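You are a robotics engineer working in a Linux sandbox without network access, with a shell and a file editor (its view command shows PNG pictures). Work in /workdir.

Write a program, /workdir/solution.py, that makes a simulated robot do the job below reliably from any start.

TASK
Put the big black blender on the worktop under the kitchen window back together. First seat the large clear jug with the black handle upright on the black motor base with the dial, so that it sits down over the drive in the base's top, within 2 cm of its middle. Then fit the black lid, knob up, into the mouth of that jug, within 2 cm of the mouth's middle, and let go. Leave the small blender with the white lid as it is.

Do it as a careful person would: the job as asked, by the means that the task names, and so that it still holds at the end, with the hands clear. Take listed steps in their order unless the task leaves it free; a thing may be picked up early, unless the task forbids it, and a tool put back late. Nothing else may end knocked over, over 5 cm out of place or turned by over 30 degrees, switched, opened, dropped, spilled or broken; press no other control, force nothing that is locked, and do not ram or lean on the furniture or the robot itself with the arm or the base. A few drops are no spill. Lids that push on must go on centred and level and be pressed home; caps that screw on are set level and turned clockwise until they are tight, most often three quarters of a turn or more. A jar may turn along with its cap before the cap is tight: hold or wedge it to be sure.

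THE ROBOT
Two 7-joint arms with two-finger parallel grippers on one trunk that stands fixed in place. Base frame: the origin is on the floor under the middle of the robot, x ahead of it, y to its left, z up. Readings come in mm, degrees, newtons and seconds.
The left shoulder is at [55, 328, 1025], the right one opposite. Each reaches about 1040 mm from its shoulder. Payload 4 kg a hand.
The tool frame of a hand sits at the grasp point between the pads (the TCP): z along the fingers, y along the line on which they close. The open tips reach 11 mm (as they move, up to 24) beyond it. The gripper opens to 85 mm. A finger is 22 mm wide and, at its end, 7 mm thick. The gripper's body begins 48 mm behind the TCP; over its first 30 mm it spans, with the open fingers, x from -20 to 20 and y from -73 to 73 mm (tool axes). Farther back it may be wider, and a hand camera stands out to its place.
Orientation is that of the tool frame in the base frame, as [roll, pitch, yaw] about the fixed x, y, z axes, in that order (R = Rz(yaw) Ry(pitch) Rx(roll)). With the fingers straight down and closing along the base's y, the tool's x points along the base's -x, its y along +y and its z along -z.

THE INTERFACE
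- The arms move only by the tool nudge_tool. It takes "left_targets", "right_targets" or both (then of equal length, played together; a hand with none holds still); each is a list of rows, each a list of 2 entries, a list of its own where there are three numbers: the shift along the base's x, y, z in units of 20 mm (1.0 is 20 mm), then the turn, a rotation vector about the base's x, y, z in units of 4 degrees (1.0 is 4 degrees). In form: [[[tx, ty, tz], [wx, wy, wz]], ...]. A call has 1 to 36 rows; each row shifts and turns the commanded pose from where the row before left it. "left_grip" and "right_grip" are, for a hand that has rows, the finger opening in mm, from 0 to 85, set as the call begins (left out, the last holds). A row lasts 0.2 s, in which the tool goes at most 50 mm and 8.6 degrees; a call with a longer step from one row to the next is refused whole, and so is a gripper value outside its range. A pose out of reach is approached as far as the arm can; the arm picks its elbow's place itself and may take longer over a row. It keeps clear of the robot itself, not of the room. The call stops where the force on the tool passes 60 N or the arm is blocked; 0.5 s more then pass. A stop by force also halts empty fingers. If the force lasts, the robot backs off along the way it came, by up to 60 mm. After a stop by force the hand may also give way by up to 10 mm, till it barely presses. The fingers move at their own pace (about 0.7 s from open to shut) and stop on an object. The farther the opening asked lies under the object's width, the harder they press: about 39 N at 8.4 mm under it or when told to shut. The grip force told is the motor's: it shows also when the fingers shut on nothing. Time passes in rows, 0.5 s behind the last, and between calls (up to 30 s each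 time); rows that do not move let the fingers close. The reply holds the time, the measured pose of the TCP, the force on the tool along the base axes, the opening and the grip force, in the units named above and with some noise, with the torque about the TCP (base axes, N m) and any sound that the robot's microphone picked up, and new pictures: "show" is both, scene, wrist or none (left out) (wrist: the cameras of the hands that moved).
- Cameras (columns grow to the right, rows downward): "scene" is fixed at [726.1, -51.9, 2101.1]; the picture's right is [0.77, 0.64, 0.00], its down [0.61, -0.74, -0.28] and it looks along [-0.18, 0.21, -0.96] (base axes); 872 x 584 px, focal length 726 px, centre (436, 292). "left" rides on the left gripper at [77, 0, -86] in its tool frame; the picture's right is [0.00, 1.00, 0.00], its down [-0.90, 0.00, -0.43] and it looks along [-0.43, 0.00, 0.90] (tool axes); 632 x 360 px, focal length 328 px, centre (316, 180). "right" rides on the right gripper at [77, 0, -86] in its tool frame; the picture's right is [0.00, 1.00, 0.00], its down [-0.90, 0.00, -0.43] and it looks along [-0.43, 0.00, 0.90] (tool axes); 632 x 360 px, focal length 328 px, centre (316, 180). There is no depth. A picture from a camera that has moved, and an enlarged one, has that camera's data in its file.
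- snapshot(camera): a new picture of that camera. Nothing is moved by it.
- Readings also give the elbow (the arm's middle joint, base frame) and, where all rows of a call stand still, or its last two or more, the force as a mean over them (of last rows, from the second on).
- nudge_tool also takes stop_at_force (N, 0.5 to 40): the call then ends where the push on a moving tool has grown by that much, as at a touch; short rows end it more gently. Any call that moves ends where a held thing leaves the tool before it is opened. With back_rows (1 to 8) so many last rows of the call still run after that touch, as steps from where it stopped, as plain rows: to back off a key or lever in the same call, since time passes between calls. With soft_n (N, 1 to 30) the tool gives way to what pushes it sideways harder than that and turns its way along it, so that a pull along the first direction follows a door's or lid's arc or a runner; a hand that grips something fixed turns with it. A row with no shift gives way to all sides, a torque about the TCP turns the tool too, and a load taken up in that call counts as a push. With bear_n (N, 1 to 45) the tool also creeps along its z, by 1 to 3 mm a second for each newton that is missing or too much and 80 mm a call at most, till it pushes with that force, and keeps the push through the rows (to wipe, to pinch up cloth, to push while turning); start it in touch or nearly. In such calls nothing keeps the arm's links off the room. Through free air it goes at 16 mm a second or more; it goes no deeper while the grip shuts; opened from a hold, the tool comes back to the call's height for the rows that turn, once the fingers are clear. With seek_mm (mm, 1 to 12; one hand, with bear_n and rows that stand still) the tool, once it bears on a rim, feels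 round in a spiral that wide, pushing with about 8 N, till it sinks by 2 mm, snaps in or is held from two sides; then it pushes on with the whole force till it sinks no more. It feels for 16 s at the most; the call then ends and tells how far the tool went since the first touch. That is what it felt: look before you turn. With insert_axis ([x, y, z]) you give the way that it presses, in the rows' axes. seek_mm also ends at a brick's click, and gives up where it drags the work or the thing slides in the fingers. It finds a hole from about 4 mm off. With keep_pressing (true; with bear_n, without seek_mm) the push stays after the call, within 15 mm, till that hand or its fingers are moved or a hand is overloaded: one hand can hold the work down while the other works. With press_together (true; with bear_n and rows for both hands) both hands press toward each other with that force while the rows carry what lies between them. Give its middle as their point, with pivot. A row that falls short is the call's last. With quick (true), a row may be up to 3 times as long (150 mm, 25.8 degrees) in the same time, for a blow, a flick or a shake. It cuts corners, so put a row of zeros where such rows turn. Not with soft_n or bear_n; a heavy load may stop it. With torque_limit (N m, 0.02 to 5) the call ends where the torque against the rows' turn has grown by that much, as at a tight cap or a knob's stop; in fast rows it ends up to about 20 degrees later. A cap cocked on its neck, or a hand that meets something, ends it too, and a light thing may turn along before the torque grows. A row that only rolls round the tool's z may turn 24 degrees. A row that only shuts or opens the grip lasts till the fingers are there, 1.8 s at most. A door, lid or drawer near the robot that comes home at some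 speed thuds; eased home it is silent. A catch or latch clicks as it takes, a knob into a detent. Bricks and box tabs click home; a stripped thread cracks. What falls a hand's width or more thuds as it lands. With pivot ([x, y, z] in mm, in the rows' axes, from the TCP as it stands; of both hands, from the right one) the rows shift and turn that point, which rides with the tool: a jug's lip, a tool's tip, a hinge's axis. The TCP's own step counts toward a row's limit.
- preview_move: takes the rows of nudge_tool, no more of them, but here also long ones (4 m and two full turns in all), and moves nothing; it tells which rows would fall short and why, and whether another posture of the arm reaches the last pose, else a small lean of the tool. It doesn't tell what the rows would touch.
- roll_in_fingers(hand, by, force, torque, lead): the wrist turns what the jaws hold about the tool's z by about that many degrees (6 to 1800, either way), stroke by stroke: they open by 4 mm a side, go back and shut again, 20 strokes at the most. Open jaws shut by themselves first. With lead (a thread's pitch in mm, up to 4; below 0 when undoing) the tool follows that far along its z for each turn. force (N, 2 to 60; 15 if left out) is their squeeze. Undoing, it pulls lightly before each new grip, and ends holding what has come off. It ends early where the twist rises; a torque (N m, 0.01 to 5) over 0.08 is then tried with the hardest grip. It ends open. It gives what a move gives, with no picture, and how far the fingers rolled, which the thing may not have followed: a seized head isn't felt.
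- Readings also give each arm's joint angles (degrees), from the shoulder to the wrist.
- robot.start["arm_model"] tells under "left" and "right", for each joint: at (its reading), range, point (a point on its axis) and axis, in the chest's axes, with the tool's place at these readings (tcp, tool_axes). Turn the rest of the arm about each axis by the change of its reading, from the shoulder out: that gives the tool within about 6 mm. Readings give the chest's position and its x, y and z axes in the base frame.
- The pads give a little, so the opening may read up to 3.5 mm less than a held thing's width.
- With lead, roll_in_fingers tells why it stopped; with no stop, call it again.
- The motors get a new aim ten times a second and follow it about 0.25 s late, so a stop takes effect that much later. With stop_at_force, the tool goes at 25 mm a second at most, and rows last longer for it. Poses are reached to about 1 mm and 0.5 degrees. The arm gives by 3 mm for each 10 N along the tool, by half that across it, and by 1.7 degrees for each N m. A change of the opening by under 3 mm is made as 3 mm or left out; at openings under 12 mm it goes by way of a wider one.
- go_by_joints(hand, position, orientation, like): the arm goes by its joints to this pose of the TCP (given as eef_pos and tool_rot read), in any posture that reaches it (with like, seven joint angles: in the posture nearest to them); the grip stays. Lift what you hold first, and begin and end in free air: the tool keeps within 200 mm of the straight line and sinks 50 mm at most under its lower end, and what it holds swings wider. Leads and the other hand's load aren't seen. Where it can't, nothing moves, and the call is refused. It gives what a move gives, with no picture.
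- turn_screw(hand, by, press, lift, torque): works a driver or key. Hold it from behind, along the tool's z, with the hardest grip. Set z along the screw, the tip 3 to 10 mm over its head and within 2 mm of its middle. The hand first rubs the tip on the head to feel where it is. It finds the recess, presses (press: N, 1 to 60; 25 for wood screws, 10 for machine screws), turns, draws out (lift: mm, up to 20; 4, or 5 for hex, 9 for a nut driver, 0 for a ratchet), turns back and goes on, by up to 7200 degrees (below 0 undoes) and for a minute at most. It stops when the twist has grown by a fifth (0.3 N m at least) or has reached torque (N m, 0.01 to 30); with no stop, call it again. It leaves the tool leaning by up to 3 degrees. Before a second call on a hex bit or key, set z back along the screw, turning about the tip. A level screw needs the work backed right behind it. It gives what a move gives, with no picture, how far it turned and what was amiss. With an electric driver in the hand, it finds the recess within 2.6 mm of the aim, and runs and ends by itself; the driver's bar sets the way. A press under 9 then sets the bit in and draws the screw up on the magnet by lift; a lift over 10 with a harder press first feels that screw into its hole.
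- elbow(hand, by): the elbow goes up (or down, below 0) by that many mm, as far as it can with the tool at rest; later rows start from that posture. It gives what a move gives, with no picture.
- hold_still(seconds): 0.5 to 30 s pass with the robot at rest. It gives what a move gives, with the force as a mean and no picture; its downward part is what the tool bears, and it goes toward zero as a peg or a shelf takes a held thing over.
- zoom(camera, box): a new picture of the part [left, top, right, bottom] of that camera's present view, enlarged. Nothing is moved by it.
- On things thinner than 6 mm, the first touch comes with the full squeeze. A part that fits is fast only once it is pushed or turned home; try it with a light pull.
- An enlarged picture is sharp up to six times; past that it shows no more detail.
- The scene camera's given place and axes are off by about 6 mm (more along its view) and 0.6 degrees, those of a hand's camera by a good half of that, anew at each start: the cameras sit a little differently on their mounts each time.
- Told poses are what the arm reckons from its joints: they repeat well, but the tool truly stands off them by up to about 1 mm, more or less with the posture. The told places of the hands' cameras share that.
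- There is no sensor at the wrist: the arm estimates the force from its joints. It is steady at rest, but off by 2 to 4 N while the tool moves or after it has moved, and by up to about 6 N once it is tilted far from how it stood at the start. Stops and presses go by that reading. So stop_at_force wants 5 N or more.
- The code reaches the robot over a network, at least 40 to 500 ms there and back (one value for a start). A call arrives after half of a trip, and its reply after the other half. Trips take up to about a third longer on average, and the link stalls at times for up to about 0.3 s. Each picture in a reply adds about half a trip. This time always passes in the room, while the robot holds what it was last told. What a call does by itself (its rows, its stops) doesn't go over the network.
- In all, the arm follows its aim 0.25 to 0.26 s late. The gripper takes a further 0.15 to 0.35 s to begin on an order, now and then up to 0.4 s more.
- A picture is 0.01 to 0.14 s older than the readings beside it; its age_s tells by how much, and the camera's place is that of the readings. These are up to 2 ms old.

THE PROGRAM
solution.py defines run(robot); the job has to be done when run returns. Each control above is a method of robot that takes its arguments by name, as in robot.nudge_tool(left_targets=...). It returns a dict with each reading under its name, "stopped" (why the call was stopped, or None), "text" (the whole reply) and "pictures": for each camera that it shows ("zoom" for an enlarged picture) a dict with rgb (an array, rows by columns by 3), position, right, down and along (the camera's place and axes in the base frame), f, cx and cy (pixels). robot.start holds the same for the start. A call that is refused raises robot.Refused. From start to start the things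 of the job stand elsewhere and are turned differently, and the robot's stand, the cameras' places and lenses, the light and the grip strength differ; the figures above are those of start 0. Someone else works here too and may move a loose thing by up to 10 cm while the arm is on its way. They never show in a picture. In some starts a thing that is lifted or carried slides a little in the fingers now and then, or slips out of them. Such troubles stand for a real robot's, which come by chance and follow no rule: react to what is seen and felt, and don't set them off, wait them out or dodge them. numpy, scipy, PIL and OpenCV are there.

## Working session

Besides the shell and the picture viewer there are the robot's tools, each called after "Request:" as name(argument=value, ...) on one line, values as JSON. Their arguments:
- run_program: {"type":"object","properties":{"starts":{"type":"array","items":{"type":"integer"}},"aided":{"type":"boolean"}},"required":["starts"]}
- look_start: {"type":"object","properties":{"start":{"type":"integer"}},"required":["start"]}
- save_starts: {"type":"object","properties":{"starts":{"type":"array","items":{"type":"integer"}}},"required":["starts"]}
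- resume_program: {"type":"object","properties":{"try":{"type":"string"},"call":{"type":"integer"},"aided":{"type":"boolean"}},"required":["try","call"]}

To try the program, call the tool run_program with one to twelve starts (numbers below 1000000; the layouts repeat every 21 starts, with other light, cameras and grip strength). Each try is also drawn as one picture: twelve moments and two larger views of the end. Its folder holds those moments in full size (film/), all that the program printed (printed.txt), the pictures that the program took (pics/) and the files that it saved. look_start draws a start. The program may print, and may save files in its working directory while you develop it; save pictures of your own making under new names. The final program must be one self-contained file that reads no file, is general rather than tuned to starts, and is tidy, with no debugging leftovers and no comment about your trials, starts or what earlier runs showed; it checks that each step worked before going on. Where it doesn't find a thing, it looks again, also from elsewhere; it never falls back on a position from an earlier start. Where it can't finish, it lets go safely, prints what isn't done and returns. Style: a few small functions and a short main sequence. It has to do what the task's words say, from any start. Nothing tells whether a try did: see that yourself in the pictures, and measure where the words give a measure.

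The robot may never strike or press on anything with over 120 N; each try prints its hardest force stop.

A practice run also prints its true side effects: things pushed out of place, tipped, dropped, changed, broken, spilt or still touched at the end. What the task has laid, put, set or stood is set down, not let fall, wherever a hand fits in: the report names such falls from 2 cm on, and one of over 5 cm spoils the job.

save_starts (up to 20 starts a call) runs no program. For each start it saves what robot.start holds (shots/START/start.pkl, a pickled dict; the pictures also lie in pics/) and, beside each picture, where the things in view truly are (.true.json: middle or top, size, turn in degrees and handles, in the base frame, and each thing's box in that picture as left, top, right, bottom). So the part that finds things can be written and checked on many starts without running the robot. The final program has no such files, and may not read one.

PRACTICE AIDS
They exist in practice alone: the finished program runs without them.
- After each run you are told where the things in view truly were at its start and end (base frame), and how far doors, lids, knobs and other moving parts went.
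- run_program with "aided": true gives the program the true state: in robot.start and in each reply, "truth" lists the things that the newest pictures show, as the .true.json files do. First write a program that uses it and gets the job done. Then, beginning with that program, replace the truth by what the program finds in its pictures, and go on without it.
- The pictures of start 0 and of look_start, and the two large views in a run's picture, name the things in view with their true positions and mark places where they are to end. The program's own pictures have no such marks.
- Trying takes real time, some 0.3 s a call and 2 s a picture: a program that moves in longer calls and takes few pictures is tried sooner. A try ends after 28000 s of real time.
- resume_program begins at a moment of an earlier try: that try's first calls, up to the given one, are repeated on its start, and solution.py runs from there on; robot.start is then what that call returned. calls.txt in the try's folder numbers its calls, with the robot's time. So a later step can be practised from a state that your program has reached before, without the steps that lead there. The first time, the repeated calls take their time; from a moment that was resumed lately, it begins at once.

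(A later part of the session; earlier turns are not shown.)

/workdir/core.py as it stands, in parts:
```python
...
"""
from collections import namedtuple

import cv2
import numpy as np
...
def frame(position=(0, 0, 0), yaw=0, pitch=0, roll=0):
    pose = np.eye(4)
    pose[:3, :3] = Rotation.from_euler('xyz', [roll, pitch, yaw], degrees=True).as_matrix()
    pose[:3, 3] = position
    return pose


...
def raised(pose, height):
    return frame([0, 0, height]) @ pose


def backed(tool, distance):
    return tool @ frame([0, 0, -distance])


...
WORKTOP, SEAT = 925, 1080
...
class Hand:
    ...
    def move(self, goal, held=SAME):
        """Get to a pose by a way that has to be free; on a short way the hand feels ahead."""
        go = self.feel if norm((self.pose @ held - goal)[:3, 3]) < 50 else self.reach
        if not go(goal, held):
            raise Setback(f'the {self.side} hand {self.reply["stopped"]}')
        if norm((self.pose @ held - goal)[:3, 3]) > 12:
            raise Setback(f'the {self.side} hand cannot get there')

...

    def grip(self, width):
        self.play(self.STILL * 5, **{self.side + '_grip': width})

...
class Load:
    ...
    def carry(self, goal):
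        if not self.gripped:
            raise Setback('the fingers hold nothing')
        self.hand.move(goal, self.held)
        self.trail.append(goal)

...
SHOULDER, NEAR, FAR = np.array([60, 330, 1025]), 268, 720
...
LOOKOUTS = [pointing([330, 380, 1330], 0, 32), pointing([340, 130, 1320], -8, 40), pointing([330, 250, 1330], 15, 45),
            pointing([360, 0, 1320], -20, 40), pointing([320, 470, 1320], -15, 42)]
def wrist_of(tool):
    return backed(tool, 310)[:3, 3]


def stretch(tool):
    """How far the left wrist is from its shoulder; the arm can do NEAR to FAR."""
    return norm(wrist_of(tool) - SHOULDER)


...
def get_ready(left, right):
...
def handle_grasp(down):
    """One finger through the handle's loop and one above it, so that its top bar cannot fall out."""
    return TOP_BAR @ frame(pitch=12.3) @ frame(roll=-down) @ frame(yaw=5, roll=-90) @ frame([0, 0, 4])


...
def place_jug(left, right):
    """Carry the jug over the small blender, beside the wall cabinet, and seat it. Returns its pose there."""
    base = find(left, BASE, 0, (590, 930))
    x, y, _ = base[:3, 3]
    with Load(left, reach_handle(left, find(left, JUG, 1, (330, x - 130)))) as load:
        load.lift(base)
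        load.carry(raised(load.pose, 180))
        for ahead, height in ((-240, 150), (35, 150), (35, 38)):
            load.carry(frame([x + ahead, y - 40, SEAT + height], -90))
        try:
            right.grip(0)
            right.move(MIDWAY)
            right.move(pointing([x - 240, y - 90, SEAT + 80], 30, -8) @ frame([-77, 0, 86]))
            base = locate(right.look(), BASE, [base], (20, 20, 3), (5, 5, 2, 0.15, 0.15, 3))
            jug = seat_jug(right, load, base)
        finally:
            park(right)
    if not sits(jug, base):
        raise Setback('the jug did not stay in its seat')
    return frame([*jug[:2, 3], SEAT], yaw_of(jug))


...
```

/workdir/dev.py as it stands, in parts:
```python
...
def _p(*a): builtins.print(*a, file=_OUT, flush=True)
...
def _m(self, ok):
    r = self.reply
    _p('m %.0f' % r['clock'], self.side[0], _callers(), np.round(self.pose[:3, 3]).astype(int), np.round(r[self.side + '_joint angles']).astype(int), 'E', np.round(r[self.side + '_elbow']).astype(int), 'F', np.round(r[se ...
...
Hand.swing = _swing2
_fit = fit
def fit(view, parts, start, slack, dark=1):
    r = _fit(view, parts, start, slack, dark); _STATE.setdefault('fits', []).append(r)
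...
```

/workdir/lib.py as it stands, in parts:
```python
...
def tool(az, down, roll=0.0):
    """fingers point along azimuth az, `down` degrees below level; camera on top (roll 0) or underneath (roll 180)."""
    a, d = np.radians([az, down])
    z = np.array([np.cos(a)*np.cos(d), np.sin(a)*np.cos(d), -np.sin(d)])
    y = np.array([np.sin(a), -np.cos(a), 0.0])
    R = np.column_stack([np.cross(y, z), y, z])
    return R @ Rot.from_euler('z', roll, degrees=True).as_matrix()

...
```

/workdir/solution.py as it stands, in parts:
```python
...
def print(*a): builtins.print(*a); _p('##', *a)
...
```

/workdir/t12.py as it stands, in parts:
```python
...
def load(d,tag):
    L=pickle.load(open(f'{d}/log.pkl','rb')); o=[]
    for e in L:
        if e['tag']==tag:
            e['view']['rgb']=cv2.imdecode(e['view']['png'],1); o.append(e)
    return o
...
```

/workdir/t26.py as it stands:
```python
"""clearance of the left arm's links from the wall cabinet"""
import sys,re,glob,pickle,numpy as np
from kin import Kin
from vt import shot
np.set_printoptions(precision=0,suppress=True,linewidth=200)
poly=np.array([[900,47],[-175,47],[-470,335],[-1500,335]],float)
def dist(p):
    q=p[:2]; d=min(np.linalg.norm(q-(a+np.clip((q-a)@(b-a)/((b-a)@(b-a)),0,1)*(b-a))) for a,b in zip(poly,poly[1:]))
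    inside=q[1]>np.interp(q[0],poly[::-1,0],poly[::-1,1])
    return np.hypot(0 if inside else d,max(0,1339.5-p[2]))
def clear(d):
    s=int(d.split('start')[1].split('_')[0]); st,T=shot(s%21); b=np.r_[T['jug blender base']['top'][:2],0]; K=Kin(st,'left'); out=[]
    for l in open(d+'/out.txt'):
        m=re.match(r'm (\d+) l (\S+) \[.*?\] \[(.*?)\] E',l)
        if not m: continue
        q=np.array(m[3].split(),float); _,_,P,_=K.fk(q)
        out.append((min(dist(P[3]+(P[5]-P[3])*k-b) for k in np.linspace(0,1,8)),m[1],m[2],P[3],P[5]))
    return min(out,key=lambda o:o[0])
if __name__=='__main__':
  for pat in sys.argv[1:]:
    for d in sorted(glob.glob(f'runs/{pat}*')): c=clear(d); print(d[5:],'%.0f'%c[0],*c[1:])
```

```bash
cd /workdir && python3 - <<'EOF'
s=open('core.py').read()
def rep(a,b):
    global s
    assert s.count(a)==1,(s.count(a),a)
    s=s.replace(a,b)
rep('''    def grip(self, width):
''','''    def raise_elbow(self):
        with suppress(self.robot.Refused):
            self.reply = self.robot.elbow(hand=self.side, by=200)

    def grip(self, width):
''')
rep('''from collections import namedtuple
''','''from collections import namedtuple
from contextlib import suppress
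''')
rep('''            load.carry(frame([x + ahead, y - 40, SEAT + height], -90))
''','''            load.carry(frame([x + ahead, y - 40, SEAT + height], -90))
            left.raise_elbow()
''')
open('core.py','w').write(s)
s=open('dev.py').read()
rep('''_fit = fit
''','''_elb = Hand.raise_elbow
def _elb2(self):
    before = self.reply; _elb(self); _p('elbow', 'refused' if self.reply is before else self.reply['text'].split('\\n')[0][:150]); _m(self, not self.reply['stopped'])
Hand.raise_elbow = _elb2
_fit = fit
''')
open('dev.py','w').write(s)
EOF
cat core.py dev.py > solution.py; python3 -c "import solution"; grep -B3 -A3 "^!!" runs/024_start17/out.txt | cut -c1-200 | sed 's/  */ /g'; grep -n "close_in \[" runs/024_start17/out.txt | tail -4 | cut -c1-130
```

```text
m 210 l fetch_lid [ 829 394 1366] [-168 -50 -105 1 -27 80 -49] E [ 375 251 1293] F [ 0 -2 -2] w35 
see 31 watch_lid lid sup 1.00 true [ 827 390 1319] y90 t5 err [-1.3 0.8 -1.1] y-1.0 t4.6 slid [-0.5 0.1 0.5 -0.2 -0.1 -0. ]
m 212 l press_home [ 829 394 1366] [-168 -50 -105 1 -27 80 -49] E [ 375 251 1292] F [ 0 -2 -2] w35 
!! left hand out of reach, approached as far as the arm can: row 1 (row 1: joint 4 at its end (1 is at the shoulder); short by 3.0 mm and 1.0 degrees)
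m 216 l press_home [ 835 429 1362] [-173 -50 -123 1 -13 78 -47] E [ 380 273 1293] F [-1 -1 -1] w35 
!! left hand out of reach, approached as far as the arm can: row 13 (row 13: joint 1, 3, 4 at its end (1 is at the shoulder); short by 4.0 mm and 1.0 degrees)
m 218 l press_home [ 835 426 1360] [-160 -46 -116 24 -8 61 -46] E [ 346 212 1310] F [ 0 -2 -3] w35 
m 220 l press_home [ 834 427 1354] [-158 -46 -115 28 -7 58 -48] E [ 339 200 1312] F [ 0 -1 3] w35 
m 225 l let_go [ 789 384 1369] [-147 -42 -110 37 -4 58 -48] E [ 293 160 1332] F [ 0 -1 -2] w60 
56:m 174 l close_in [ 549  348 1106] [-93 -30 -88 136 -13 -23 -21] E [  60  116 1387] F [-1 -2 -2] w60 
58:m 177 l close_in [ 572  355 1039] [-114  -37 -109  139  -10  -38  -31] E [ 153   91 1359] F [ 0 -3 -2] w60 
60:m 180 l close_in [593 364 988] [-125  -47 -118  139   -9  -48  -39] E [ 228   68 1308] F [ 0 -2 -2] w60 
62:m 184 l close_in [594 364 960] [-128  -52 -122  139  -11  -53  -42] E [ 254   58 1280] F [ 0 -2 -2] w60 
```

Request:
run_program(starts=[2,28,26], aided=true)

```text
start 2: the program ran to its end; ended at 233 s after 104 calls; force stops 0; side effects: none; picture: runs/025_start2/film.png
truly, at the start (base frame, mm): blender jug middle [436.0, 271.0, 1043.0], turned -90.0 degrees; jug blender base top [680.0, 425.0, 1080.0], turned -90.0 degrees; blender lid middle [450.0, 488.0, 946.0], turned 89.0 degrees; jug blender jug mouth top [436.0, 298.0, 1152.0], turned -90.0 degrees; jug blender paddle middle [436.0, 298.0, 943.0], turned to 0.0 degrees (shut 0.0, open 360.0); dishwasher tablet middle [251.0, 572.0, 937.0], turned 1.0 degrees; dishwasher tablet dish middle [268.0, 586.0, 935.0], turned 0.0 degrees; jug blender speed dial middle [578.0, 425.0, 985.0], turned to 0.0 degrees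 (shut 0.0, open 120.0); strawberry middle [476.0, 644.0, 944.0], turned -88.0 degrees; strawberry middle [517.0, 643.0, 944.0], turned -93.0 degrees; blender cup middle [610.0, 250.0, 1138.0], turned -90.0 degrees; strawberry dish middle [500.0, 660.0, 936.0], turned -90.0 degrees; cup lid middle [610.0, 250.0, 1213.0], turned -90.0 degrees; strawberry middle [476.0, 695.0, 944.0], turned -89.0 degrees; personal blender middle [610.0, 250.0, 1004.0], turned -90.0 degrees; air fryer heat dial middle [557.0, -45.0, 1189.0], turned to 0.0 degrees (shut 0.0, open 210.0)
truly, at the end (base frame, mm): blender jug middle [680.0, 398.0, 1198.0], turned -90.0 degrees; jug blender base top [680.0, 425.0, 1080.0], turned -90.0 degrees; blender lid middle [680.0, 425.0, 1328.0], turned 90.0 degrees; jug blender jug mouth top [680.0, 425.0, 1307.0], turned -90.0 degrees; cup lid middle [610.0, 250.0, 1213.0], turned -90.0 degrees; blender cup middle [610.0, 250.0, 1138.0], turned -90.0 degrees; paper towel roll middle [620.0, -600.0, 1073.0], turned -90.0 degrees; jug blender paddle middle [680.0, 425.0, 1098.0], turned to -0.0 degrees (shut 0.0, open 360.0); jug blender speed dial middle [578.0, 425.0, 985.0], turned to 0.0 degrees (shut 0.0, open 120.0); air fryer right start button middle [564.0, -170.0, 1189.0], slid to -0.0 (shut 0.0, open 2.0); corner bowl cupboard door middle [322.0, 624.0, 1701.0], turned to 0.0 degrees (shut 0.0, open 105.0); dishwasher tablet middle [251.0, 572.0, 937.0], turned 1.0 degrees
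truly, parts that move: jug blender paddle turns from 0 (shut) to 360 (open) degrees: 0 at the start, 0 to 0 on the way, -0 at the end; jug blender speed dial turns from 0 (shut) to 120 (open) degrees: 0 at the start, 0 to 0 on the way, 0 at the end; air fryer heat dial turns from 0 (shut) to 210 (open) degrees: 0 at the start, 0 to 0 on the way, 0 at the end; air fryer right basket slides from 0 (shut) to 200 (open) mm: 0 at the start, 0 to 0 on the way, 0 at the end; corner bowl cupboard door turns from 0 (shut) to 105 (open) degrees: 0 at the start, 0 to 0 on the way, 0 at the end; personal blender paddle turns from 0 (shut) to 360 (open) degrees: 0 at the start, 0 to 0 on the way, 0 at the end; air fryer left start button slides from 0 (shut) to 2 (open) mm: -0 at the start, -0 to -0 on the way, -0 at the end; personal blender mix button slides from 0 (shut) to 2 (open) mm: -0 at the start, -0 to -0 on the way, -0 at the end
The jug is seated on its base and the lid is in its mouth.

start 28: the program ran to its end; ended at 309 s after 146 calls; force stops 0; side effects: none; picture: runs/025_start28/film.png
truly, at the start (base frame, mm): blender jug middle [454.0, 132.0, 1043.0], turned -90.0 degrees; jug blender base top [680.0, 425.0, 1080.0], turned -90.0 degrees; blender lid middle [473.0, 445.0, 946.0], turned 68.0 degrees; jug blender jug mouth top [454.0, 159.0, 1152.0], turned -90.0 degrees; personal blender mix button middle [558.0, 250.0, 1000.0], slid to -0.0 (shut 0.0, open 2.0); blender cup middle [610.0, 250.0, 1138.0], turned -90.0 degrees; cup lid middle [610.0, 250.0, 1213.0], turned -90.0 degrees; jug blender speed dial middle [578.0, 425.0, 985.0], turned to 0.0 degrees (shut 0.0, open 120.0); jug blender paddle middle [454.0,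 159.0, 943.0], turned to 0.0 degrees (shut 0.0, open 360.0); personal blender middle [610.0, 250.0, 1004.0], turned -90.0 degrees; dishwasher tablet dish middle [268.0, 586.0, 935.0], turned 0.0 degrees; jug blender middle [680.0, 425.0, 1006.0], turned -90.0 degrees; air fryer heat dial middle [557.0, -45.0, 1189.0], turned to 0.0 degrees (shut 0.0, open 210.0); air fryer right basket middle [651.0, -141.0, 1002.0], slid to 0.0 (shut 0.0, open 200.0); paper towel roll middle [620.0, -600.0, 1073.0], turned -90.0 degrees; utensil holder middle [710.0, -410.0, 1010.0], turned -100.0 degrees
truly, at the end (base frame, mm): blender jug middle [682.0, 400.0, 1198.0], turned -90.0 degrees; jug blender base top [680.0, 425.0, 1080.0], turned -90.0 degrees; blender lid middle [682.0, 429.0, 1328.0], turned 2.0 degrees; jug blender jug mouth top [683.0, 427.0, 1307.0], turned -90.0 degrees; cup lid middle [610.0, 250.0, 1213.0], turned -90.0 degrees; blender cup middle [610.0, 250.0, 1138.0], turned -90.0 degrees; paper towel roll middle [620.0, -600.0, 1073.0], turned -90.0 degrees; jug blender paddle middle [683.0, 427.0, 1098.0], turned to -0.2 degrees (shut 0.0, open 360.0); jug blender speed dial middle [578.0, 425.0, 985.0], turned to 0.0 degrees (shut 0.0, open 120.0); air fryer right start button middle [564.0, -170.0, 1189.0], slid to -0.0 (shut 0.0, open 2.0); dishwasher tablet middle [251.0, 572.0, 937.0], turned 1.0 degrees
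truly, parts that move: personal blender mix button slides from 0 (shut) to 2 (open) mm: -0 at the start, -0 to -0 on the way, -0 at the end; jug blender speed dial turns from 0 (shut) to 120 (open) degrees: 0 at the start, 0 to 0 on the way, 0 at the end; jug blender paddle turns from 0 (shut) to 360 (open) degrees: 0 at the start, -0.2 to 0.2 on the way, -0.2 at the end; air fryer heat dial turns from 0 (shut) to 210 (open) degrees: 0 at the start, 0 to 0 on the way, 0 at the end; air fryer right basket slides from 0 (shut) to 200 (open) mm: 0 at the start, 0 to 0 on the way, 0 at the end; personal blender paddle turns from 0 (shut) to 360 (open) degrees: 0 at the start, 0 to 0 on the way, 0 at the end; air fryer left start button slides from 0 (shut) to 2 (open) mm: -0 at the start, -0 to -0 on the way, -0 at the end; air fryer right start button slides from 0 (shut) to 2 (open) mm: -0 at the start, -0 to -0 on the way, -0 at the end
Trying again: the jug is not where it was expected.
Trying again: the lid had to be turned first.
The jug is seated on its base and the lid is in its mouth.

start 26: the program ran to its end; ended at 263 s after 106 calls; force stops 0; side effects: none; picture: runs/025_start26/film.png
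truly, at the start (base frame, mm): blender jug middle [548.0, -105.0, 1043.0], turned -90.0 degrees; jug blender base top [830.0, 425.0, 1080.0], turned -90.0 degrees; blender lid middle [566.0, 333.0, 946.0], turned -68.0 degrees; jug blender jug mouth top [548.0, -78.0, 1152.0], turned -90.0 degrees; personal blender mix button middle [708.0, 250.0, 1000.0], slid to -0.0 (shut 0.0, open 2.0); blender cup middle [760.0, 250.0, 1138.0], turned -90.0 degrees; personal blender paddle middle [760.0, 250.0, 1093.0], turned to 0.0 degrees (shut 0.0, open 360.0); cup lid middle [760.0, 250.0, 1213.0], turned -90.0 degrees; jug blender speed dial middle [728.0, 425.0, 985.0], turned to 0.0 degrees (shut 0.0, open 120.0); personal blender middle [760.0, 250.0, 1004.0], turned -90.0 degrees; dishwasher tablet middle [401.0, 572.0, 937.0], turned 1.0 degrees; dishwasher tablet dish middle [418.0, 586.0, 935.0], turned 0.0 degrees; jug blender paddle middle [548.0, -78.0, 943.0], turned to 0.0 degrees (shut 0.0, open 360.0); jug blender middle [830.0, 425.0, 1006.0], turned -90.0 degrees; strawberry middle [626.0, 644.0, 944.0], turned -88.0 degrees; air fryer right start button middle [714.0, -170.0, 1189.0], slid to -0.0 (shut 0.0, open 2.0)
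truly, at the end (base frame, mm): blender jug middle [829.0, 399.0, 1198.0], turned -89.0 degrees; jug blender base top [830.0, 425.0, 1080.0], turned -90.0 degrees; blender lid middle [823.0, 423.0, 1328.0], turned -85.0 degrees; jug blender jug mouth top [828.0, 426.0, 1307.0], turned -89.0 degrees; dishwasher tablet middle [401.0, 572.0, 937.0], turned 1.0 degrees
truly, parts that move: personal blender mix button slides from 0 (shut) to 2 (open) mm: -0 at the start, -0 to -0 on the way, -0 at the end; personal blender paddle turns from 0 (shut) to 360 (open) degrees: 0 at the start, 0 to 0 on the way, 0 at the end; jug blender speed dial turns from 0 (shut) to 120 (open) degrees: 0 at the start, 0 to 0 on the way, 0 at the end; jug blender paddle turns from 0 (shut) to 360 (open) degrees: 0 at the start, -0.1 to 0.2 on the way, 0.2 at the end; air fryer right start button slides from 0 (shut) to 2 (open) mm: -0 at the start, -0 to -0 on the way, -0 at the end; air fryer heat dial turns from 0 (shut) to 210 (open) degrees: 0 at the start, 0 to 0 on the way, 0 at the end; air fryer left start button slides from 0 (shut) to 2 (open) mm: -0 at the start, -0 to -0 on the way, -0 at the end; air fryer right basket slides from 0 (shut) to 200 (open) mm: 0 at the start, 0 to 0 on the way, 0 at the end
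The jug is seated on its base and the lid is in its mouth.
```

```bash
cd /workdir && python3 sm.py 025 | cut -c1-330 | uniq; python3 t26.py 025; for s in 2 28 26; do echo == $s; grep "elbow\|l place_jug\|l seat_jug\|l let_go\|press_home" runs/025_start$s/out.txt | cut -c1-120 | sed 's/  */ /g'; done
```

```text
025_start2 search:mot 0.82/1.8/0.0 search:jug 0.66/1.2/0.1 close_in:jug 0.71/2.2/0.4 place_jug:mot 0.72/1.5/0.0 watch_jug:jug 0.85/2.1/5.2 look_at_m:jug 0.78/1.4/0.1 search:lid 0.98/1.1/0.1 close_in:lid 0.95/1.1/0.1 watch_lid:lid 0.90/1.1/0.5 look_at_m:lid 0.92/0.7/1.0
   elbow maxy withdraw [-209  376 1345] maxx press_home [ 309  185 1332] minz close_in [ 183    8 1266] |q| [152  54  97 138  70 114 153]
025_start26 search:mot 0.85/2.6/0.3 search:jug 0.78/1.9/0.2 close_in:jug 0.80/1.4/0.6 place_jug:mot 0.74/1.0/0.2 watch_jug:jug 0.84/2.6/4.5 look_at_m:jug 0.80/1.3/1.8 search:lid 0.99/1.6/0.2 close_in:lid 1.00/1.4/0.3 watch_lid:lid 0.98/1.6/0.7 look_at_m:lid 0.89/1.8/1.2
   elbow maxy withdraw [-156  527 1328] maxx fetch_lid [ 317  286 1355] minz close_in [ 119   30 1314] |q| [115  46 148 113 145 117 154]
025_start28 search:mot 0.83/3.2/0.3 search:jug 0.69/1.3/0.2 close_in:jug 0.71/1.5/0.4 place_jug:mot 0.74/1.1/0.4 watch_jug:jug 0.85/1.7/2.0 look_at_m:jug 0.76/1.1/1.5 search:lid 0.97/2.2/0.5 close_in:lid 0.95/1.3/0.6 watch_lid:lid 0.98/1.1/0.7 look_at_m:lid 0.95/2.2/0.2
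   elbow maxy withdraw [  10  632 1314] maxx close_in [ 217  118 1353] minz close_in [-208   75 1225] |q| [147  61 173 136 159 117 155]
    ## Trying again: the jug is not where it was expected.
    !! left hand out of reach, approached as far as the arm can: row 3 (row 3: the arm would meet the robot's body
    ## Trying again: the lid had to be turned first.
025_start2 187 5 get_ready [  11.  318. 1443.] [ 271.  439. 1570.]
025_start26 214 128 centre_jug [ 245.  276. 1399.] [ 548.  288. 1315.]
025_start28 129 56 withdraw [  10.  634. 1312.] [  68.  382. 1491.]
== 2
m 75 l place_jug [ 439 211 1335] [ -2 -24 -34 105 46 47 41] E [-113 332 1408] F [-2 0 -4] w19 
m 77 l place_jug [ 441 297 1442] [ 11 -24 -11 89 36 54 66] E [-108 370 1408] F [-2 -1 -3] w20 
elbow clock: 77.8
m 78 l place_jug [ 441 296 1441] [ 11 -24 -11 89 36 53 66] E [-109 369 1408] F [-2 -1 -4] w20 
m 81 l place_jug [ 716 296 1441] [ 8 11 -6 60 34 44 72] E [ 139 324 1438] F [-2 0 -4] w20 
elbow clock: 82.3
m 82 l place_jug [ 716 296 1441] [ 8 11 -6 60 34 44 72] E [ 139 324 1438] F [-3 0 -4] w20 
m 84 l place_jug [ 716 296 1330] [12 8 0 84 52 27 49] E [ 122 322 1441] F [ 0 0 -4] w20 
elbow clock: 85.6
m 86 l place_jug [ 716 296 1330] [12 8 0 84 52 27 49] E [ 122 322 1441] F [-1 0 -3] w20 
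m 106 l seat_jug [ 712 303 1308] [18 9 3 87 66 31 35] E [ 127 314 1440] F [-3 -1 -2] w20 
m 111 l seat_jug [ 678 336 1306] [11 2 4 95 56 19 47] E [ 79 332 1445] F [-2 -1 -2] w20 
m 119 l seat_jug [ 682 337 1289] [11 3 5 97 61 18 42] E [ 86 330 1445] F [ 0 -2 1] w20 STOP stopped in row 9 (left
m 130 l let_go [ 621 327 1309] [ 13 -5 2 102 58 23 45] E [ 26 343 1444] F [-2 1 2] w37 
m 209 l press_home [ 676 416 1357] [-150 -42 -96 26 -16 89 -39] E [ 302 175 1332] F [-2 -1 1] w36 
m 211 l press_home [ 681 426 1356] [-152 -42 -97 25 -17 90 -39] E [ 309 185 1332] F [-2 -2 1] w36 
m 214 l press_home [ 679 422 1350] [-142 -43 -93 39 -10 77 -41] E [ 281 140 1328] F [-2 0 2] w36 
m 216 l press_home [ 677 422 1346] [-140 -43 -93 41 -10 76 -41] E [ 277 135 1328] F [0 0 3] w36 STOP stopped i
m 222 l let_go [ 650 372 1377] [-138 -42 -91 33 -9 86 -42] E [ 266 131 1333] F [-1 0 3] w61 
== 28
m 107 l place_jug [ 455 130 1335] [-50 -50 -47 110 144 -22 -77] E [-155 85 1291] F [-2 0 -6] w20 
m 109 l place_jug [ 448 297 1441] [-36 -36 -20 103 149 -28 -59] E [-143 189 1365] F [-2 -2 -6] w20 
elbow clock: 110.5
m 110 l place_jug [ 448 297 1441] [-31 -35 -19 103 159 -26 -68] E [-150 212 1370] F [-2 -1 -6] w20 
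m 114 l place_jug [ 723 298 1441] [-118 -19 -101 75 141 -18 -58] E [ 115 198 1421] F [-3 0 -7] w20 
elbow clock: 114.7
m 115 l place_jug [ 723 298 1441] [-120 -17 -106 75 152 -17 -66] E [ 111 214 1426] F [-2 -1 -7] w20 
m 116 l place_jug [ 722 299 1331] [-129 -13 -126 95 149 6 -57] E [ 110 243 1434] F [-1 2 -5] w20 
elbow clock: 118.2
m 118 l place_jug [ 723 298 1330] [-147 -10 -149 95 124 11 -27] E [ 112 275 1439] F [ 0 -2 -6] w20 
m 137 l seat_jug [ 714 306 1308] [-136 -13 -142 99 120 25 -27] E [ 121 248 1433] F [-2 -1 -7] w20 
m 142 l seat_jug [ 685 339 1307] [-135 -9 -140 105 125 27 -30] E [ 99 268 1439] F [ 0 0 -7] w20 
m 148 l seat_jug [ 686 340 1290] [-139 -9 -141 108 139 26 -42] E [ 101 272 1440] F [-3 -2 -4] w20 STOP stopped 
m 156 l let_go [ 623 325 1294] [-128 0 -141 115 126 34 -27] E [ 47 319 1446] F [-2 -3 -1] w36 
m 234 l let_go [ 436 418 1022] [-85 -10 -80 123 22 34 -58] E [ 42 252 1438] F [-2 1 -1] w60 
m 289 l press_home [ 678 421 1357] [-142 -27 -116 50 2 66 -34] E [ 206 197 1397] F [-1 -1 -3] w36 
m 290 l press_home [ 684 430 1355] [-144 -28 -116 49 0 65 -32] E [ 214 199 1394] F [ 0 0 -4] w36 
m 293 l press_home [ 681 426 1352] [-136 -27 -113 57 8 57 -37] E [ 192 183 1397] F [ 0 -1 -3] w36 
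m 294 l press_home [ 680 426 1346] [-135 -27 -112 60 8 55 -38] E [ 187 181 1397] F [ 0 -1 -2] w36 STOP stoppe
m 299 l let_go [ 639 386 1377] [-125 -25 -107 57 12 63 -39] E [ 153 174 1405] F [ 0 0 -2] w60 
== 26
m 80 l place_jug [ 552 -166 1336] [78 35 15 64 86 69 3] E [ 115 95 1369] F [ 1 3 -6] w20 
m 85 l place_jug [ 596 299 1443] [ 62 -16 34 102 98 34 13] E [ 15 430 1431] F [ 0 2 -6] w22 
elbow clock: 86.5
m 86 l place_jug [ 596 299 1442] [ 38 -12 18 101 95 26 11] E [ -4 388 1437] F [-1 4 -6] w23 
m 90 l place_jug [ 872 300 1441] [ 7 28 2 56 62 12 40] E [ 254 310 1398] F [ 0 3 -7] w24 
elbow clock: 91.0
m 91 l place_jug [ 872 300 1441] [ 8 28 2 56 62 12 40] E [ 254 310 1398] F [-1 5 -6] w24 
m 93 l place_jug [ 871 298 1329] [ 42 41 70 76 40 -20 24] E [ 274 150 1339] F [-1 4 -5] w19 
elbow clock: 98.2
m 98 l place_jug [ 872 299 1330] [ 12 28 9 75 -33 -17 130] E [ 258 295 1394] F [-1 5 -7] w18 
m 118 l seat_jug [ 880 306 1308] [ 28 33 34 72 -62 -12 150] E [ 268 226 1375] F [-1 3 -5] w18 
m 124 l seat_jug [ 853 340 1306] [ 28 30 32 79 -56 -18 147] E [ 251 237 1388] F [ 1 2 -8] w18 
m 134 l seat_jug [ 853 341 1289] [ 19 28 21 81 -41 -15 138] E [ 248 273 1397] F [-1 2 -4] w18 STOP stopped in row 
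m 144 l let_go [ 790 329 1293] [ 23 19 22 93 -40 -21 138] E [ 193 279 1421] F [-1 4 1] w36 
m 237 l press_home [ 824 420 1354] [ 8 37 -5 33 55 64 -55] E [ 311 301 1361] F [-1 2 -2] w36 
m 239 l press_home [ 830 431 1351] [ 6 36 -5 35 54 61 -56] E [ 309 308 1363] F [-1 2 -1] w36 
m 242 l press_home [ 826 426 1347] [ 9 34 -1 45 62 56 -64] E [ 294 297 1373] F [-1 2 -1] w36 
m 243 l press_home [ 825 427 1343] [ 10 34 0 46 62 55 -66] E [ 291 296 1375] F [2 4 5] w36 
m 249 l let_go [ 778 387 1355] [ 16 28 1 54 65 59 -70] E [ 249 283 1398] F [0 3 0] w60 
```

```bash
cd /workdir && python3 - <<'EOF'
s=open('core.py').read()
def rep(a,b):
    global s
    assert s.count(a)==1,(s.count(a),a)
    s=s.replace(a,b)
rep('''        for ahead, height in ((-240, 150), (35, 150), (35, 38)):
            load.carry(frame([x + ahead, y - 40, SEAT + height], -90))
            left.raise_elbow()
''','''        for ahead in (-240, 35):
            load.carry(frame([x + ahead, y - 40, SEAT + 150], -90))
            left.raise_elbow()
        load.carry(raised(load.pose, -112))
''')
open('core.py','w').write(s)
EOF
grep -B14 -A12 "^!!" runs/025_start28/out.txt | cut -c1-170 | sed 's/  */ /g'; grep -n "watch_lid\|look_at_mouth [jl]" runs/025_start26/out.txt | cut -c1-140
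```

```text
m 25 r get_ready [ 280 -480 1280] [ 5 -52 30 113 -3 53 29] E [-267 -365 1287] F [ 3 1 -2] w85 
m 26 l find [ 330 380 1330] [ 3 -40 10 102 -1 60 8] E [-209 349 1348] F [-1 0 0] w85 
see 2 search motor base sup 0.83 true [ 680 425 1080] y-90 t0 err [ 2.7 -0.4 0.1] y-0.3 t0.0
m 30 l find [ 340 131 1320] [-14 -30 -34 89 -4 67 -16] E [-151 286 1386] F [-1 -1 0] w85 
see 3 search jug sup 0.69 true [454 159 925] y-90 t0 err [ 1.3 -0.9 0. ] y0.2 t0.0
m 38 l close_in [ 313 43 1247] [-25 -33 -80 99 34 64 24] E [-159 240 1373] F [-1 0 -2] w36 
see 4 close_in jug sup 0.86 true [454 159 925] y-90 t0 err [-0.7 -1.1 -0.1] y0.3 t0.0
m 40 l close_in [ 331 50 1198] [-28 -41 -81 111 37 50 14] E [-191 210 1340] F [-2 0 -1] w36 
see 5 close_in jug sup 0.87 true [454 159 925] y-90 t0 err [-0.3 -0.7 -0.2] y0.4 t0.1
m 45 l close_in [ 356 57 1156] [-34 -48 -83 121 43 36 2] E [-210 160 1300] F [-2 -1 -2] w36 
see 6 close_in jug sup 0.18 true [455 218 925] y-92 t0 err [ -1.3 -60.1 -0.3] y2.4 t0.1
## Trying again: the jug is not where it was expected.
m 49 l withdraw [ 311 51 1164] [ -39 -21 -122 119 66 74 -23] E [ -71 243 1415] F [ 0 -1 -2] w36 
m 52 l withdraw [ 311 51 1210] [ -66 -10 -157 114 73 90 -20] E [ 14 272 1439] F [ 0 -3 -1] w36 
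!! left hand out of reach, approached as far as the arm can: row 3 (row 3: the arm would meet the robot's body; short by 23.0 mm and 0.0 degrees)
m 56 l withdraw [ 330 381 1330] [ -96 47 -173 102 62 98 -53] E [ 10 632 1314] F [-1 -3 0] w85 
m 65 l withdraw [ 330 380 1330] [ 3 -40 10 102 0 60 8] E [-210 352 1347] F [-1 0 0] w85 
m 66 r park [ 280 -481 1280] [ 5 -52 30 113 -3 53 28] E [-266 -366 1289] F [ 3 1 -2] w85 
m 67 l find [ 330 380 1330] [ 3 -40 10 102 0 60 7] E [-209 350 1348] F [-1 0 0] w85 
see 7 search motor base sup 0.88 true [ 680 425 1080] y-90 t0 err [ 3.2 -0.1 0.1] y-0.2 t0.0
m 71 l find [ 340 131 1320] [-13 -30 -34 89 -4 67 -16] E [-150 287 1387] F [-1 0 0] w85 
see 8 search jug sup 0.75 true [455 218 925] y-92 t0 err [ 1.3 -0.3 -0. ] y0.0 t0.0
m 78 l close_in [ 320 103 1267] [ -9 -26 -64 98 34 70 33] E [-126 308 1402] F [-2 0 -2] w36 
see 9 close_in jug sup 0.90 true [455 218 925] y-92 t0 err [-1.2 -1.4 -0. ] y0.2 t0.1
m 80 l close_in [ 335 111 1215] [-12 -31 -66 112 39 55 23] E [-157 293 1383] F [-1 -1 0] w36 
see 10 close_in jug sup 0.92 true [455 218 925] y-92 t0 err [-0.9 -1.5 -0.1] y-0.1 t0.1
m 82 l close_in [ 356 116 1168] [-21 -38 -70 124 45 38 11] E [-187 244 1355] F [-1 -1 1] w36 
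61:see 20 look_at_mouth jug sup 0.81 true [ 828  426 1080] y-89 t0 err [-1.3  1.   0. ] y1.7 t0.0
73:see 26 watch_lid lid sup 1.00 true [567 333 944] y-68 t0 err [0.  0.6 1. ] y-0.4 t0.1 slid [ 0.3  0.2 -0.6 -0.1  0.1 -0.1]
75:see 27 watch_lid lid sup 0.98 true [ 567  333 1074] y-68 t0 err [-0.   1.6  0.6] y-0.6 t0.3 slid [-0.9  0.   0.9 -0.2  0.2 -0. ]
77:see 28 watch_lid lid sup 1.00 true [ 599  370 1137] y-87 t1 err [0.2 1.3 0. ] y0.1 t0.1 slid [-0.1  0.1  0.   0.1 -0.1 -0.2]
79:see 29 watch_lid lid sup 0.98 true [ 599  370 1335] y-87 t0 err [0.  1.  0.5] y-0.6 t0.3 slid [-0.5  0.  -0.  -0.2  0.2  0. ]
81:see 30 watch_lid lid sup 1.00 true [ 825  386 1335] y-87 t1 err [-0.2  0.5  0.5] y-0.7 t0.3 slid [-0.4  0.1 -1.3 -0.2  0.1  0.1]
83:see 31 watch_lid lid sup 1.00 true [ 824  388 1331] y-87 t1 err [0.1 1.1 0.1] y-0.2 t0.1 slid [ 0.1  0.1 -0.6 -0.1  0.1 -0. ]
85:see 32 watch_lid lid sup 1.00 true [ 825  392 1320] y-87 t6 err [0.3 0.5 0.2] y-0.2 t5.8 slid [ 1.3  0.  -0.3  0.4 -0.1  0.2]
92:see 33 look_at_mouth jug sup 0.80 true [ 828  426 1080] y-89 t0 err [-1.3  0.8  0. ] y1.8 t0.0
93:see 33 look_at_mouth lid sup 0.89 true [ 823  423 1307] y-85 t0 err [1.4 1.8 0.9] y1.2 t0.4
```

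```bash
cd /workdir && cat > ex12.py <<'EOF'

import re
def rows_to(tool, goals):
    rows = []
    for g in goals:
        rows.append([((g[:3, 3] - tool[:3, 3]) / 20).tolist(), (Rotation.from_matrix(g[:3, :3] @ tool[:3, :3].T).as_rotvec(degrees=True) / 4).tolist()]); tool = g
    return rows
def run(robot):
    out = open('out.txt', 'w')
    left, right = Hand(robot, 'left'), Hand(robot, 'right')
    get_ready(left, right); left.move(LOOKOUTS[1])
    for x in (395, 425, 455, 520, 620):
        for y in (-180, -100, -30, 40, 100, 160, 220, 300, 400):
            for yaw in (-108, -90, -72):
                jug = frame([x, y, 925], yaw)
                for down in range(0, 41, 4):
                    stages = [raised(backed(handle_grasp(down + max(0, far - 45) / 5), far), max(0, far - 105)) for far in (160, 132, 105, 75, 48, 22, 0)]
                    if all(stretch(jug @ stage) > NEAR for stage in stages): break
                goals = [jug @ s for s in stages]; goals += [raised(goals[-1], 20), raised(goals[-1], 200)]
                try: t = robot.preview_move(left_targets=rows_to(left.pose, goals))['text']
                except robot.Refused as e: t = 'refused ' + str(e)
                print(x, y, yaw, down, [np.round(wrist_of(g)).astype(int).tolist() for g in goals], '|', t.replace('\n', ' / '), file=out, flush=True)
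EOF
cat core.py ex12.py > solution.py
```

```text
(no output)
```

Request:
run_program(starts=[7], aided=true)

```text
start 7: the program ran to its end; ended at 52 s after 144 calls; force stops 0; side effects: none; picture: runs/026_start7/film.png
truly, at the start (base frame, mm): blender jug middle [454.0, 132.0, 1043.0], turned -90.0 degrees; jug blender base top [680.0, 425.0, 1080.0], turned -90.0 degrees; blender lid middle [473.0, 445.0, 946.0], turned 68.0 degrees; jug blender jug mouth top [454.0, 159.0, 1152.0], turned -90.0 degrees; personal blender mix button middle [558.0, 250.0, 1000.0], slid to -0.0 (shut 0.0, open 2.0); blender cup middle [610.0, 250.0, 1138.0], turned -90.0 degrees; cup lid middle [610.0, 250.0, 1213.0], turned -90.0 degrees; jug blender speed dial middle [578.0, 425.0, 985.0], turned to 0.0 degrees (shut 0.0, open 120.0); jug blender paddle middle [454.0, 159.0, 943.0], turned to 0.0 degrees (shut 0.0, open 360.0); personal blender middle [610.0, 250.0, 1004.0], turned -90.0 degrees; air fryer left start button middle [564.0, 80.0, 1189.0], slid to -0.0 (shut 0.0, open 2.0); dishwasher tablet middle [251.0, 572.0, 937.0], turned 1.0 degrees; dishwasher tablet dish middle [268.0, 586.0, 935.0], turned 0.0 degrees; jug blender middle [680.0, 425.0, 1006.0], turned -90.0 degrees; air fryer heat dial middle [557.0, -45.0, 1189.0], turned to 0.0 degrees (shut 0.0, open 210.0); air fryer right basket middle [651.0, -141.0, 1002.0], slid to 0.0 (shut 0.0, open 200.0)
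truly, at the end (base frame, mm): blender jug middle [454.0, 132.0, 1043.0], turned -90.0 degrees; jug blender base top [680.0, 425.0, 1080.0], turned -90.0 degrees; blender lid middle [473.0, 445.0, 946.0], turned 68.0 degrees; jug blender jug mouth top [454.0, 159.0, 1152.0], turned -90.0 degrees; air fryer left start button middle [564.0, 80.0, 1189.0], slid to -0.0 (shut 0.0, open 2.0); air fryer heat dial middle [557.0, -45.0, 1189.0], turned to 0.0 degrees (shut 0.0, open 210.0); cup lid middle [610.0, 250.0, 1213.0], turned -90.0 degrees; blender cup middle [610.0, 250.0, 1138.0], turned -90.0 degrees; jug blender paddle middle [454.0, 159.0, 943.0], turned to 0.0 degrees (shut 0.0, open 360.0); air fryer right start button middle [564.0, -170.0, 1189.0], slid to -0.0 (shut 0.0, open 2.0); personal blender mix button middle [558.0, 250.0, 1000.0], slid to -0.0 (shut 0.0, open 2.0); paper towel roll middle [620.0, -600.0, 1073.0], turned -90.0 degrees; personal blender middle [610.0, 250.0, 1004.0], turned -90.0 degrees
truly, parts that move: personal blender mix button slides from 0 (shut) to 2 (open) mm: -0 at the start, -0 to -0 on the way, -0 at the end; jug blender speed dial turns from 0 (shut) to 120 (open) degrees: 0 at the start, 0 to 0 on the way, 0 at the end; jug blender paddle turns from 0 (shut) to 360 (open) degrees: 0 at the start, 0 to 0 on the way, 0 at the end; air fryer left start button slides from 0 (shut) to 2 (open) mm: -0 at the start, -0 to -0 on the way, -0 at the end; air fryer heat dial turns from 0 (shut) to 210 (open) degrees: 0 at the start, 0 to 0 on the way, 0 at the end; air fryer right basket slides from 0 (shut) to 200 (open) mm: 0 at the start, 0 to 0 on the way, 0 at the end; corner bowl cupboard door turns from 0 (shut) to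 105 (open) degrees: 0 at the start, 0 to 0 on the way, 0 at the end; air fryer right start button slides from 0 (shut) to 2 (open) mm: -0 at the start, -0 to -0 on the way, -0 at the end
```

```bash
cd /workdir && head -2 runs/026_start7/out.txt | cut -c1-900; python3 - <<'EOF'
import re
for l in open('runs/026_start7/out.txt'):
    a,t=l.split('|',1); h=a.split('[')[0]; W=eval(a[a.index('['):])
    f=re.findall(r'row (\d+): ([^;(]*)[^;]*; short by ([\d.]+)',t)
    if f or 'refused' in t: print(h,[(int(r),w.replace('the arm would meet ','')[:18],int(float(s)),W[int(r)-1]) for r,w,s in f][:3] or t[:100])
EOF
```

```text
395 -180 -108 0 [[-63, -206, 1360], [-48, -197, 1283], [-30, -190, 1212], [-4, -186, 1168], [23, -184, 1134], [48, -189, 1131], [70, -194, 1131], [70, -194, 1151], [70, -194, 1331]] | left hand would fall short: row 1, 2, 3, 4, 5, 6, 7, 8, 9 (row 1: the arm would meet the robot's body; short by 258.0 mm and 68.0 degrees; another posture of the arm reaches the last pose)
395 -180 -90 0 [[-32, -346, 1360], [-21, -333, 1283], [-5, -321, 1212], [18, -309, 1168], [42, -299, 1134], [68, -296, 1131], [90, -294, 1131], [90, -294, 1151], [90, -294, 1331]] | left hand would fall short: row 1, 2, 3, 4, 5, 6 (row 1: the arm would meet the robot's body; short by 322.0 mm and 71.0 degrees; another posture of the arm reaches the last pose)
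395 -180 -108 0  [(1, "the robot's body", 258, [-63, -206, 1360])]
395 -180 -90 0  [(1, "the robot's body", 322, [-32, -346, 1360])]
395 -180 -72 0  [(1, "the robot's body", 351, [40, -470, 1360])]
395 -100 -108 0  [(1, "the robot's body", 172, [-63, -126, 1360])]
395 -100 -90 0  [(1, "the robot's body", 248, [-32, -266, 1360])]
395 -100 -72 0  [(1, "the robot's body", 262, [40, -390, 1360])]
395 -30 -108 0  [(1, "the robot's body", 128, [-63, -56, 1360])]
395 -30 -90 0  [(1, "the robot's body", 184, [-32, -196, 1360])]
395 -30 -72 0  [(1, "the robot's body", 44, [40, -320, 1360])]
395 40 -108 0  [(1, "the robot's body", 80, [-63, 14, 1360])]
395 40 -90 0  [(1, "the robot's body", 115, [-32, -126, 1360])]
395 40 -72 0  [(1, "the robot's body", 4, [40, -250, 1360])]
395 100 -90 0  [(1, "the robot's body", 56, [-32, -66, 1360])]
395 160 -90 0  [(1, "the robot's body", 45, [-32, -6, 1360])]
425 -180 -108 0  [(1, "the robot's body", 228, [-33, -206, 1360])]
425 -180 -90 0  [(1, "the robot's body", 306, [-2, -346, 1360])]
425 -180 -72 0  [(1, 'joint 6 at its end', 163, [70, -470, 1360])]
425 -100 -108 0  [(1, "the robot's body", 128, [-33, -126, 1360])]
425 -100 -90 0  [(1, "the robot's body", 228, [-2, -266, 1360])]
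425 -100 -72 0  [(1, 'joint 6 at its end', 82, [70, -390, 1360])]
425 -30 -108 0  [(1, "the robot's body", 105, [-33, -56, 1360])]
425 -30 -90 0  [(1, "the robot's body", 153, [-2, -196, 1360])]
425 -30 -72 0  [(2, "the robot's body", 51, [76, -304, 1283])]
425 40 -108 0  [(1, "the robot's body", 59, [-33, 14, 1360])]
425 160 -90 0  [(1, "the robot's body", 20, [-2, -6, 1360])]
455 -180 -108 0  [(1, "the robot's body", 208, [-3, -206, 1360])]
455 -180 -90 0  [(1, 'joint 4 at its end', 30, [28, -346, 1360])]
455 -180 -72 0  [(1, 'joint 6 at its end', 163, [100, -470, 1360])]
455 -100 -72 0  [(1, 'joint 6 at its end', 82, [100, -390, 1360])]
455 -30 -108 0  [(1, "the robot's body", 37, [-3, -56, 1360])]
455 40 -108 0  [(1, "the robot's body", 26, [-3, 14, 1360])]
520 -180 -90 0  [(1, 'joint 4 at its end', 31, [93, -346, 1360])]
520 -180 -72 0  [(1, 'joint 4, 6 at its ', 167, [165, -470, 1360])]
520 -100 -72 0  [(1, 'joint 4, 6 at its ', 86, [165, -390, 1360])]
620 -180 -90 0  [(1, 'joint 4 at its end', 48, [193, -346, 1360])]
620 -180 -72 0  [(1, 'joint 4 at its end', 190, [265, -470, 1360])]
620 -100 -72 0  [(1, 'joint 4 at its end', 112, [265, -390, 1360])]
620 -30 -72 0  [(1, 'joint 4 at its end', 35, [265, -320, 1360])]
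```

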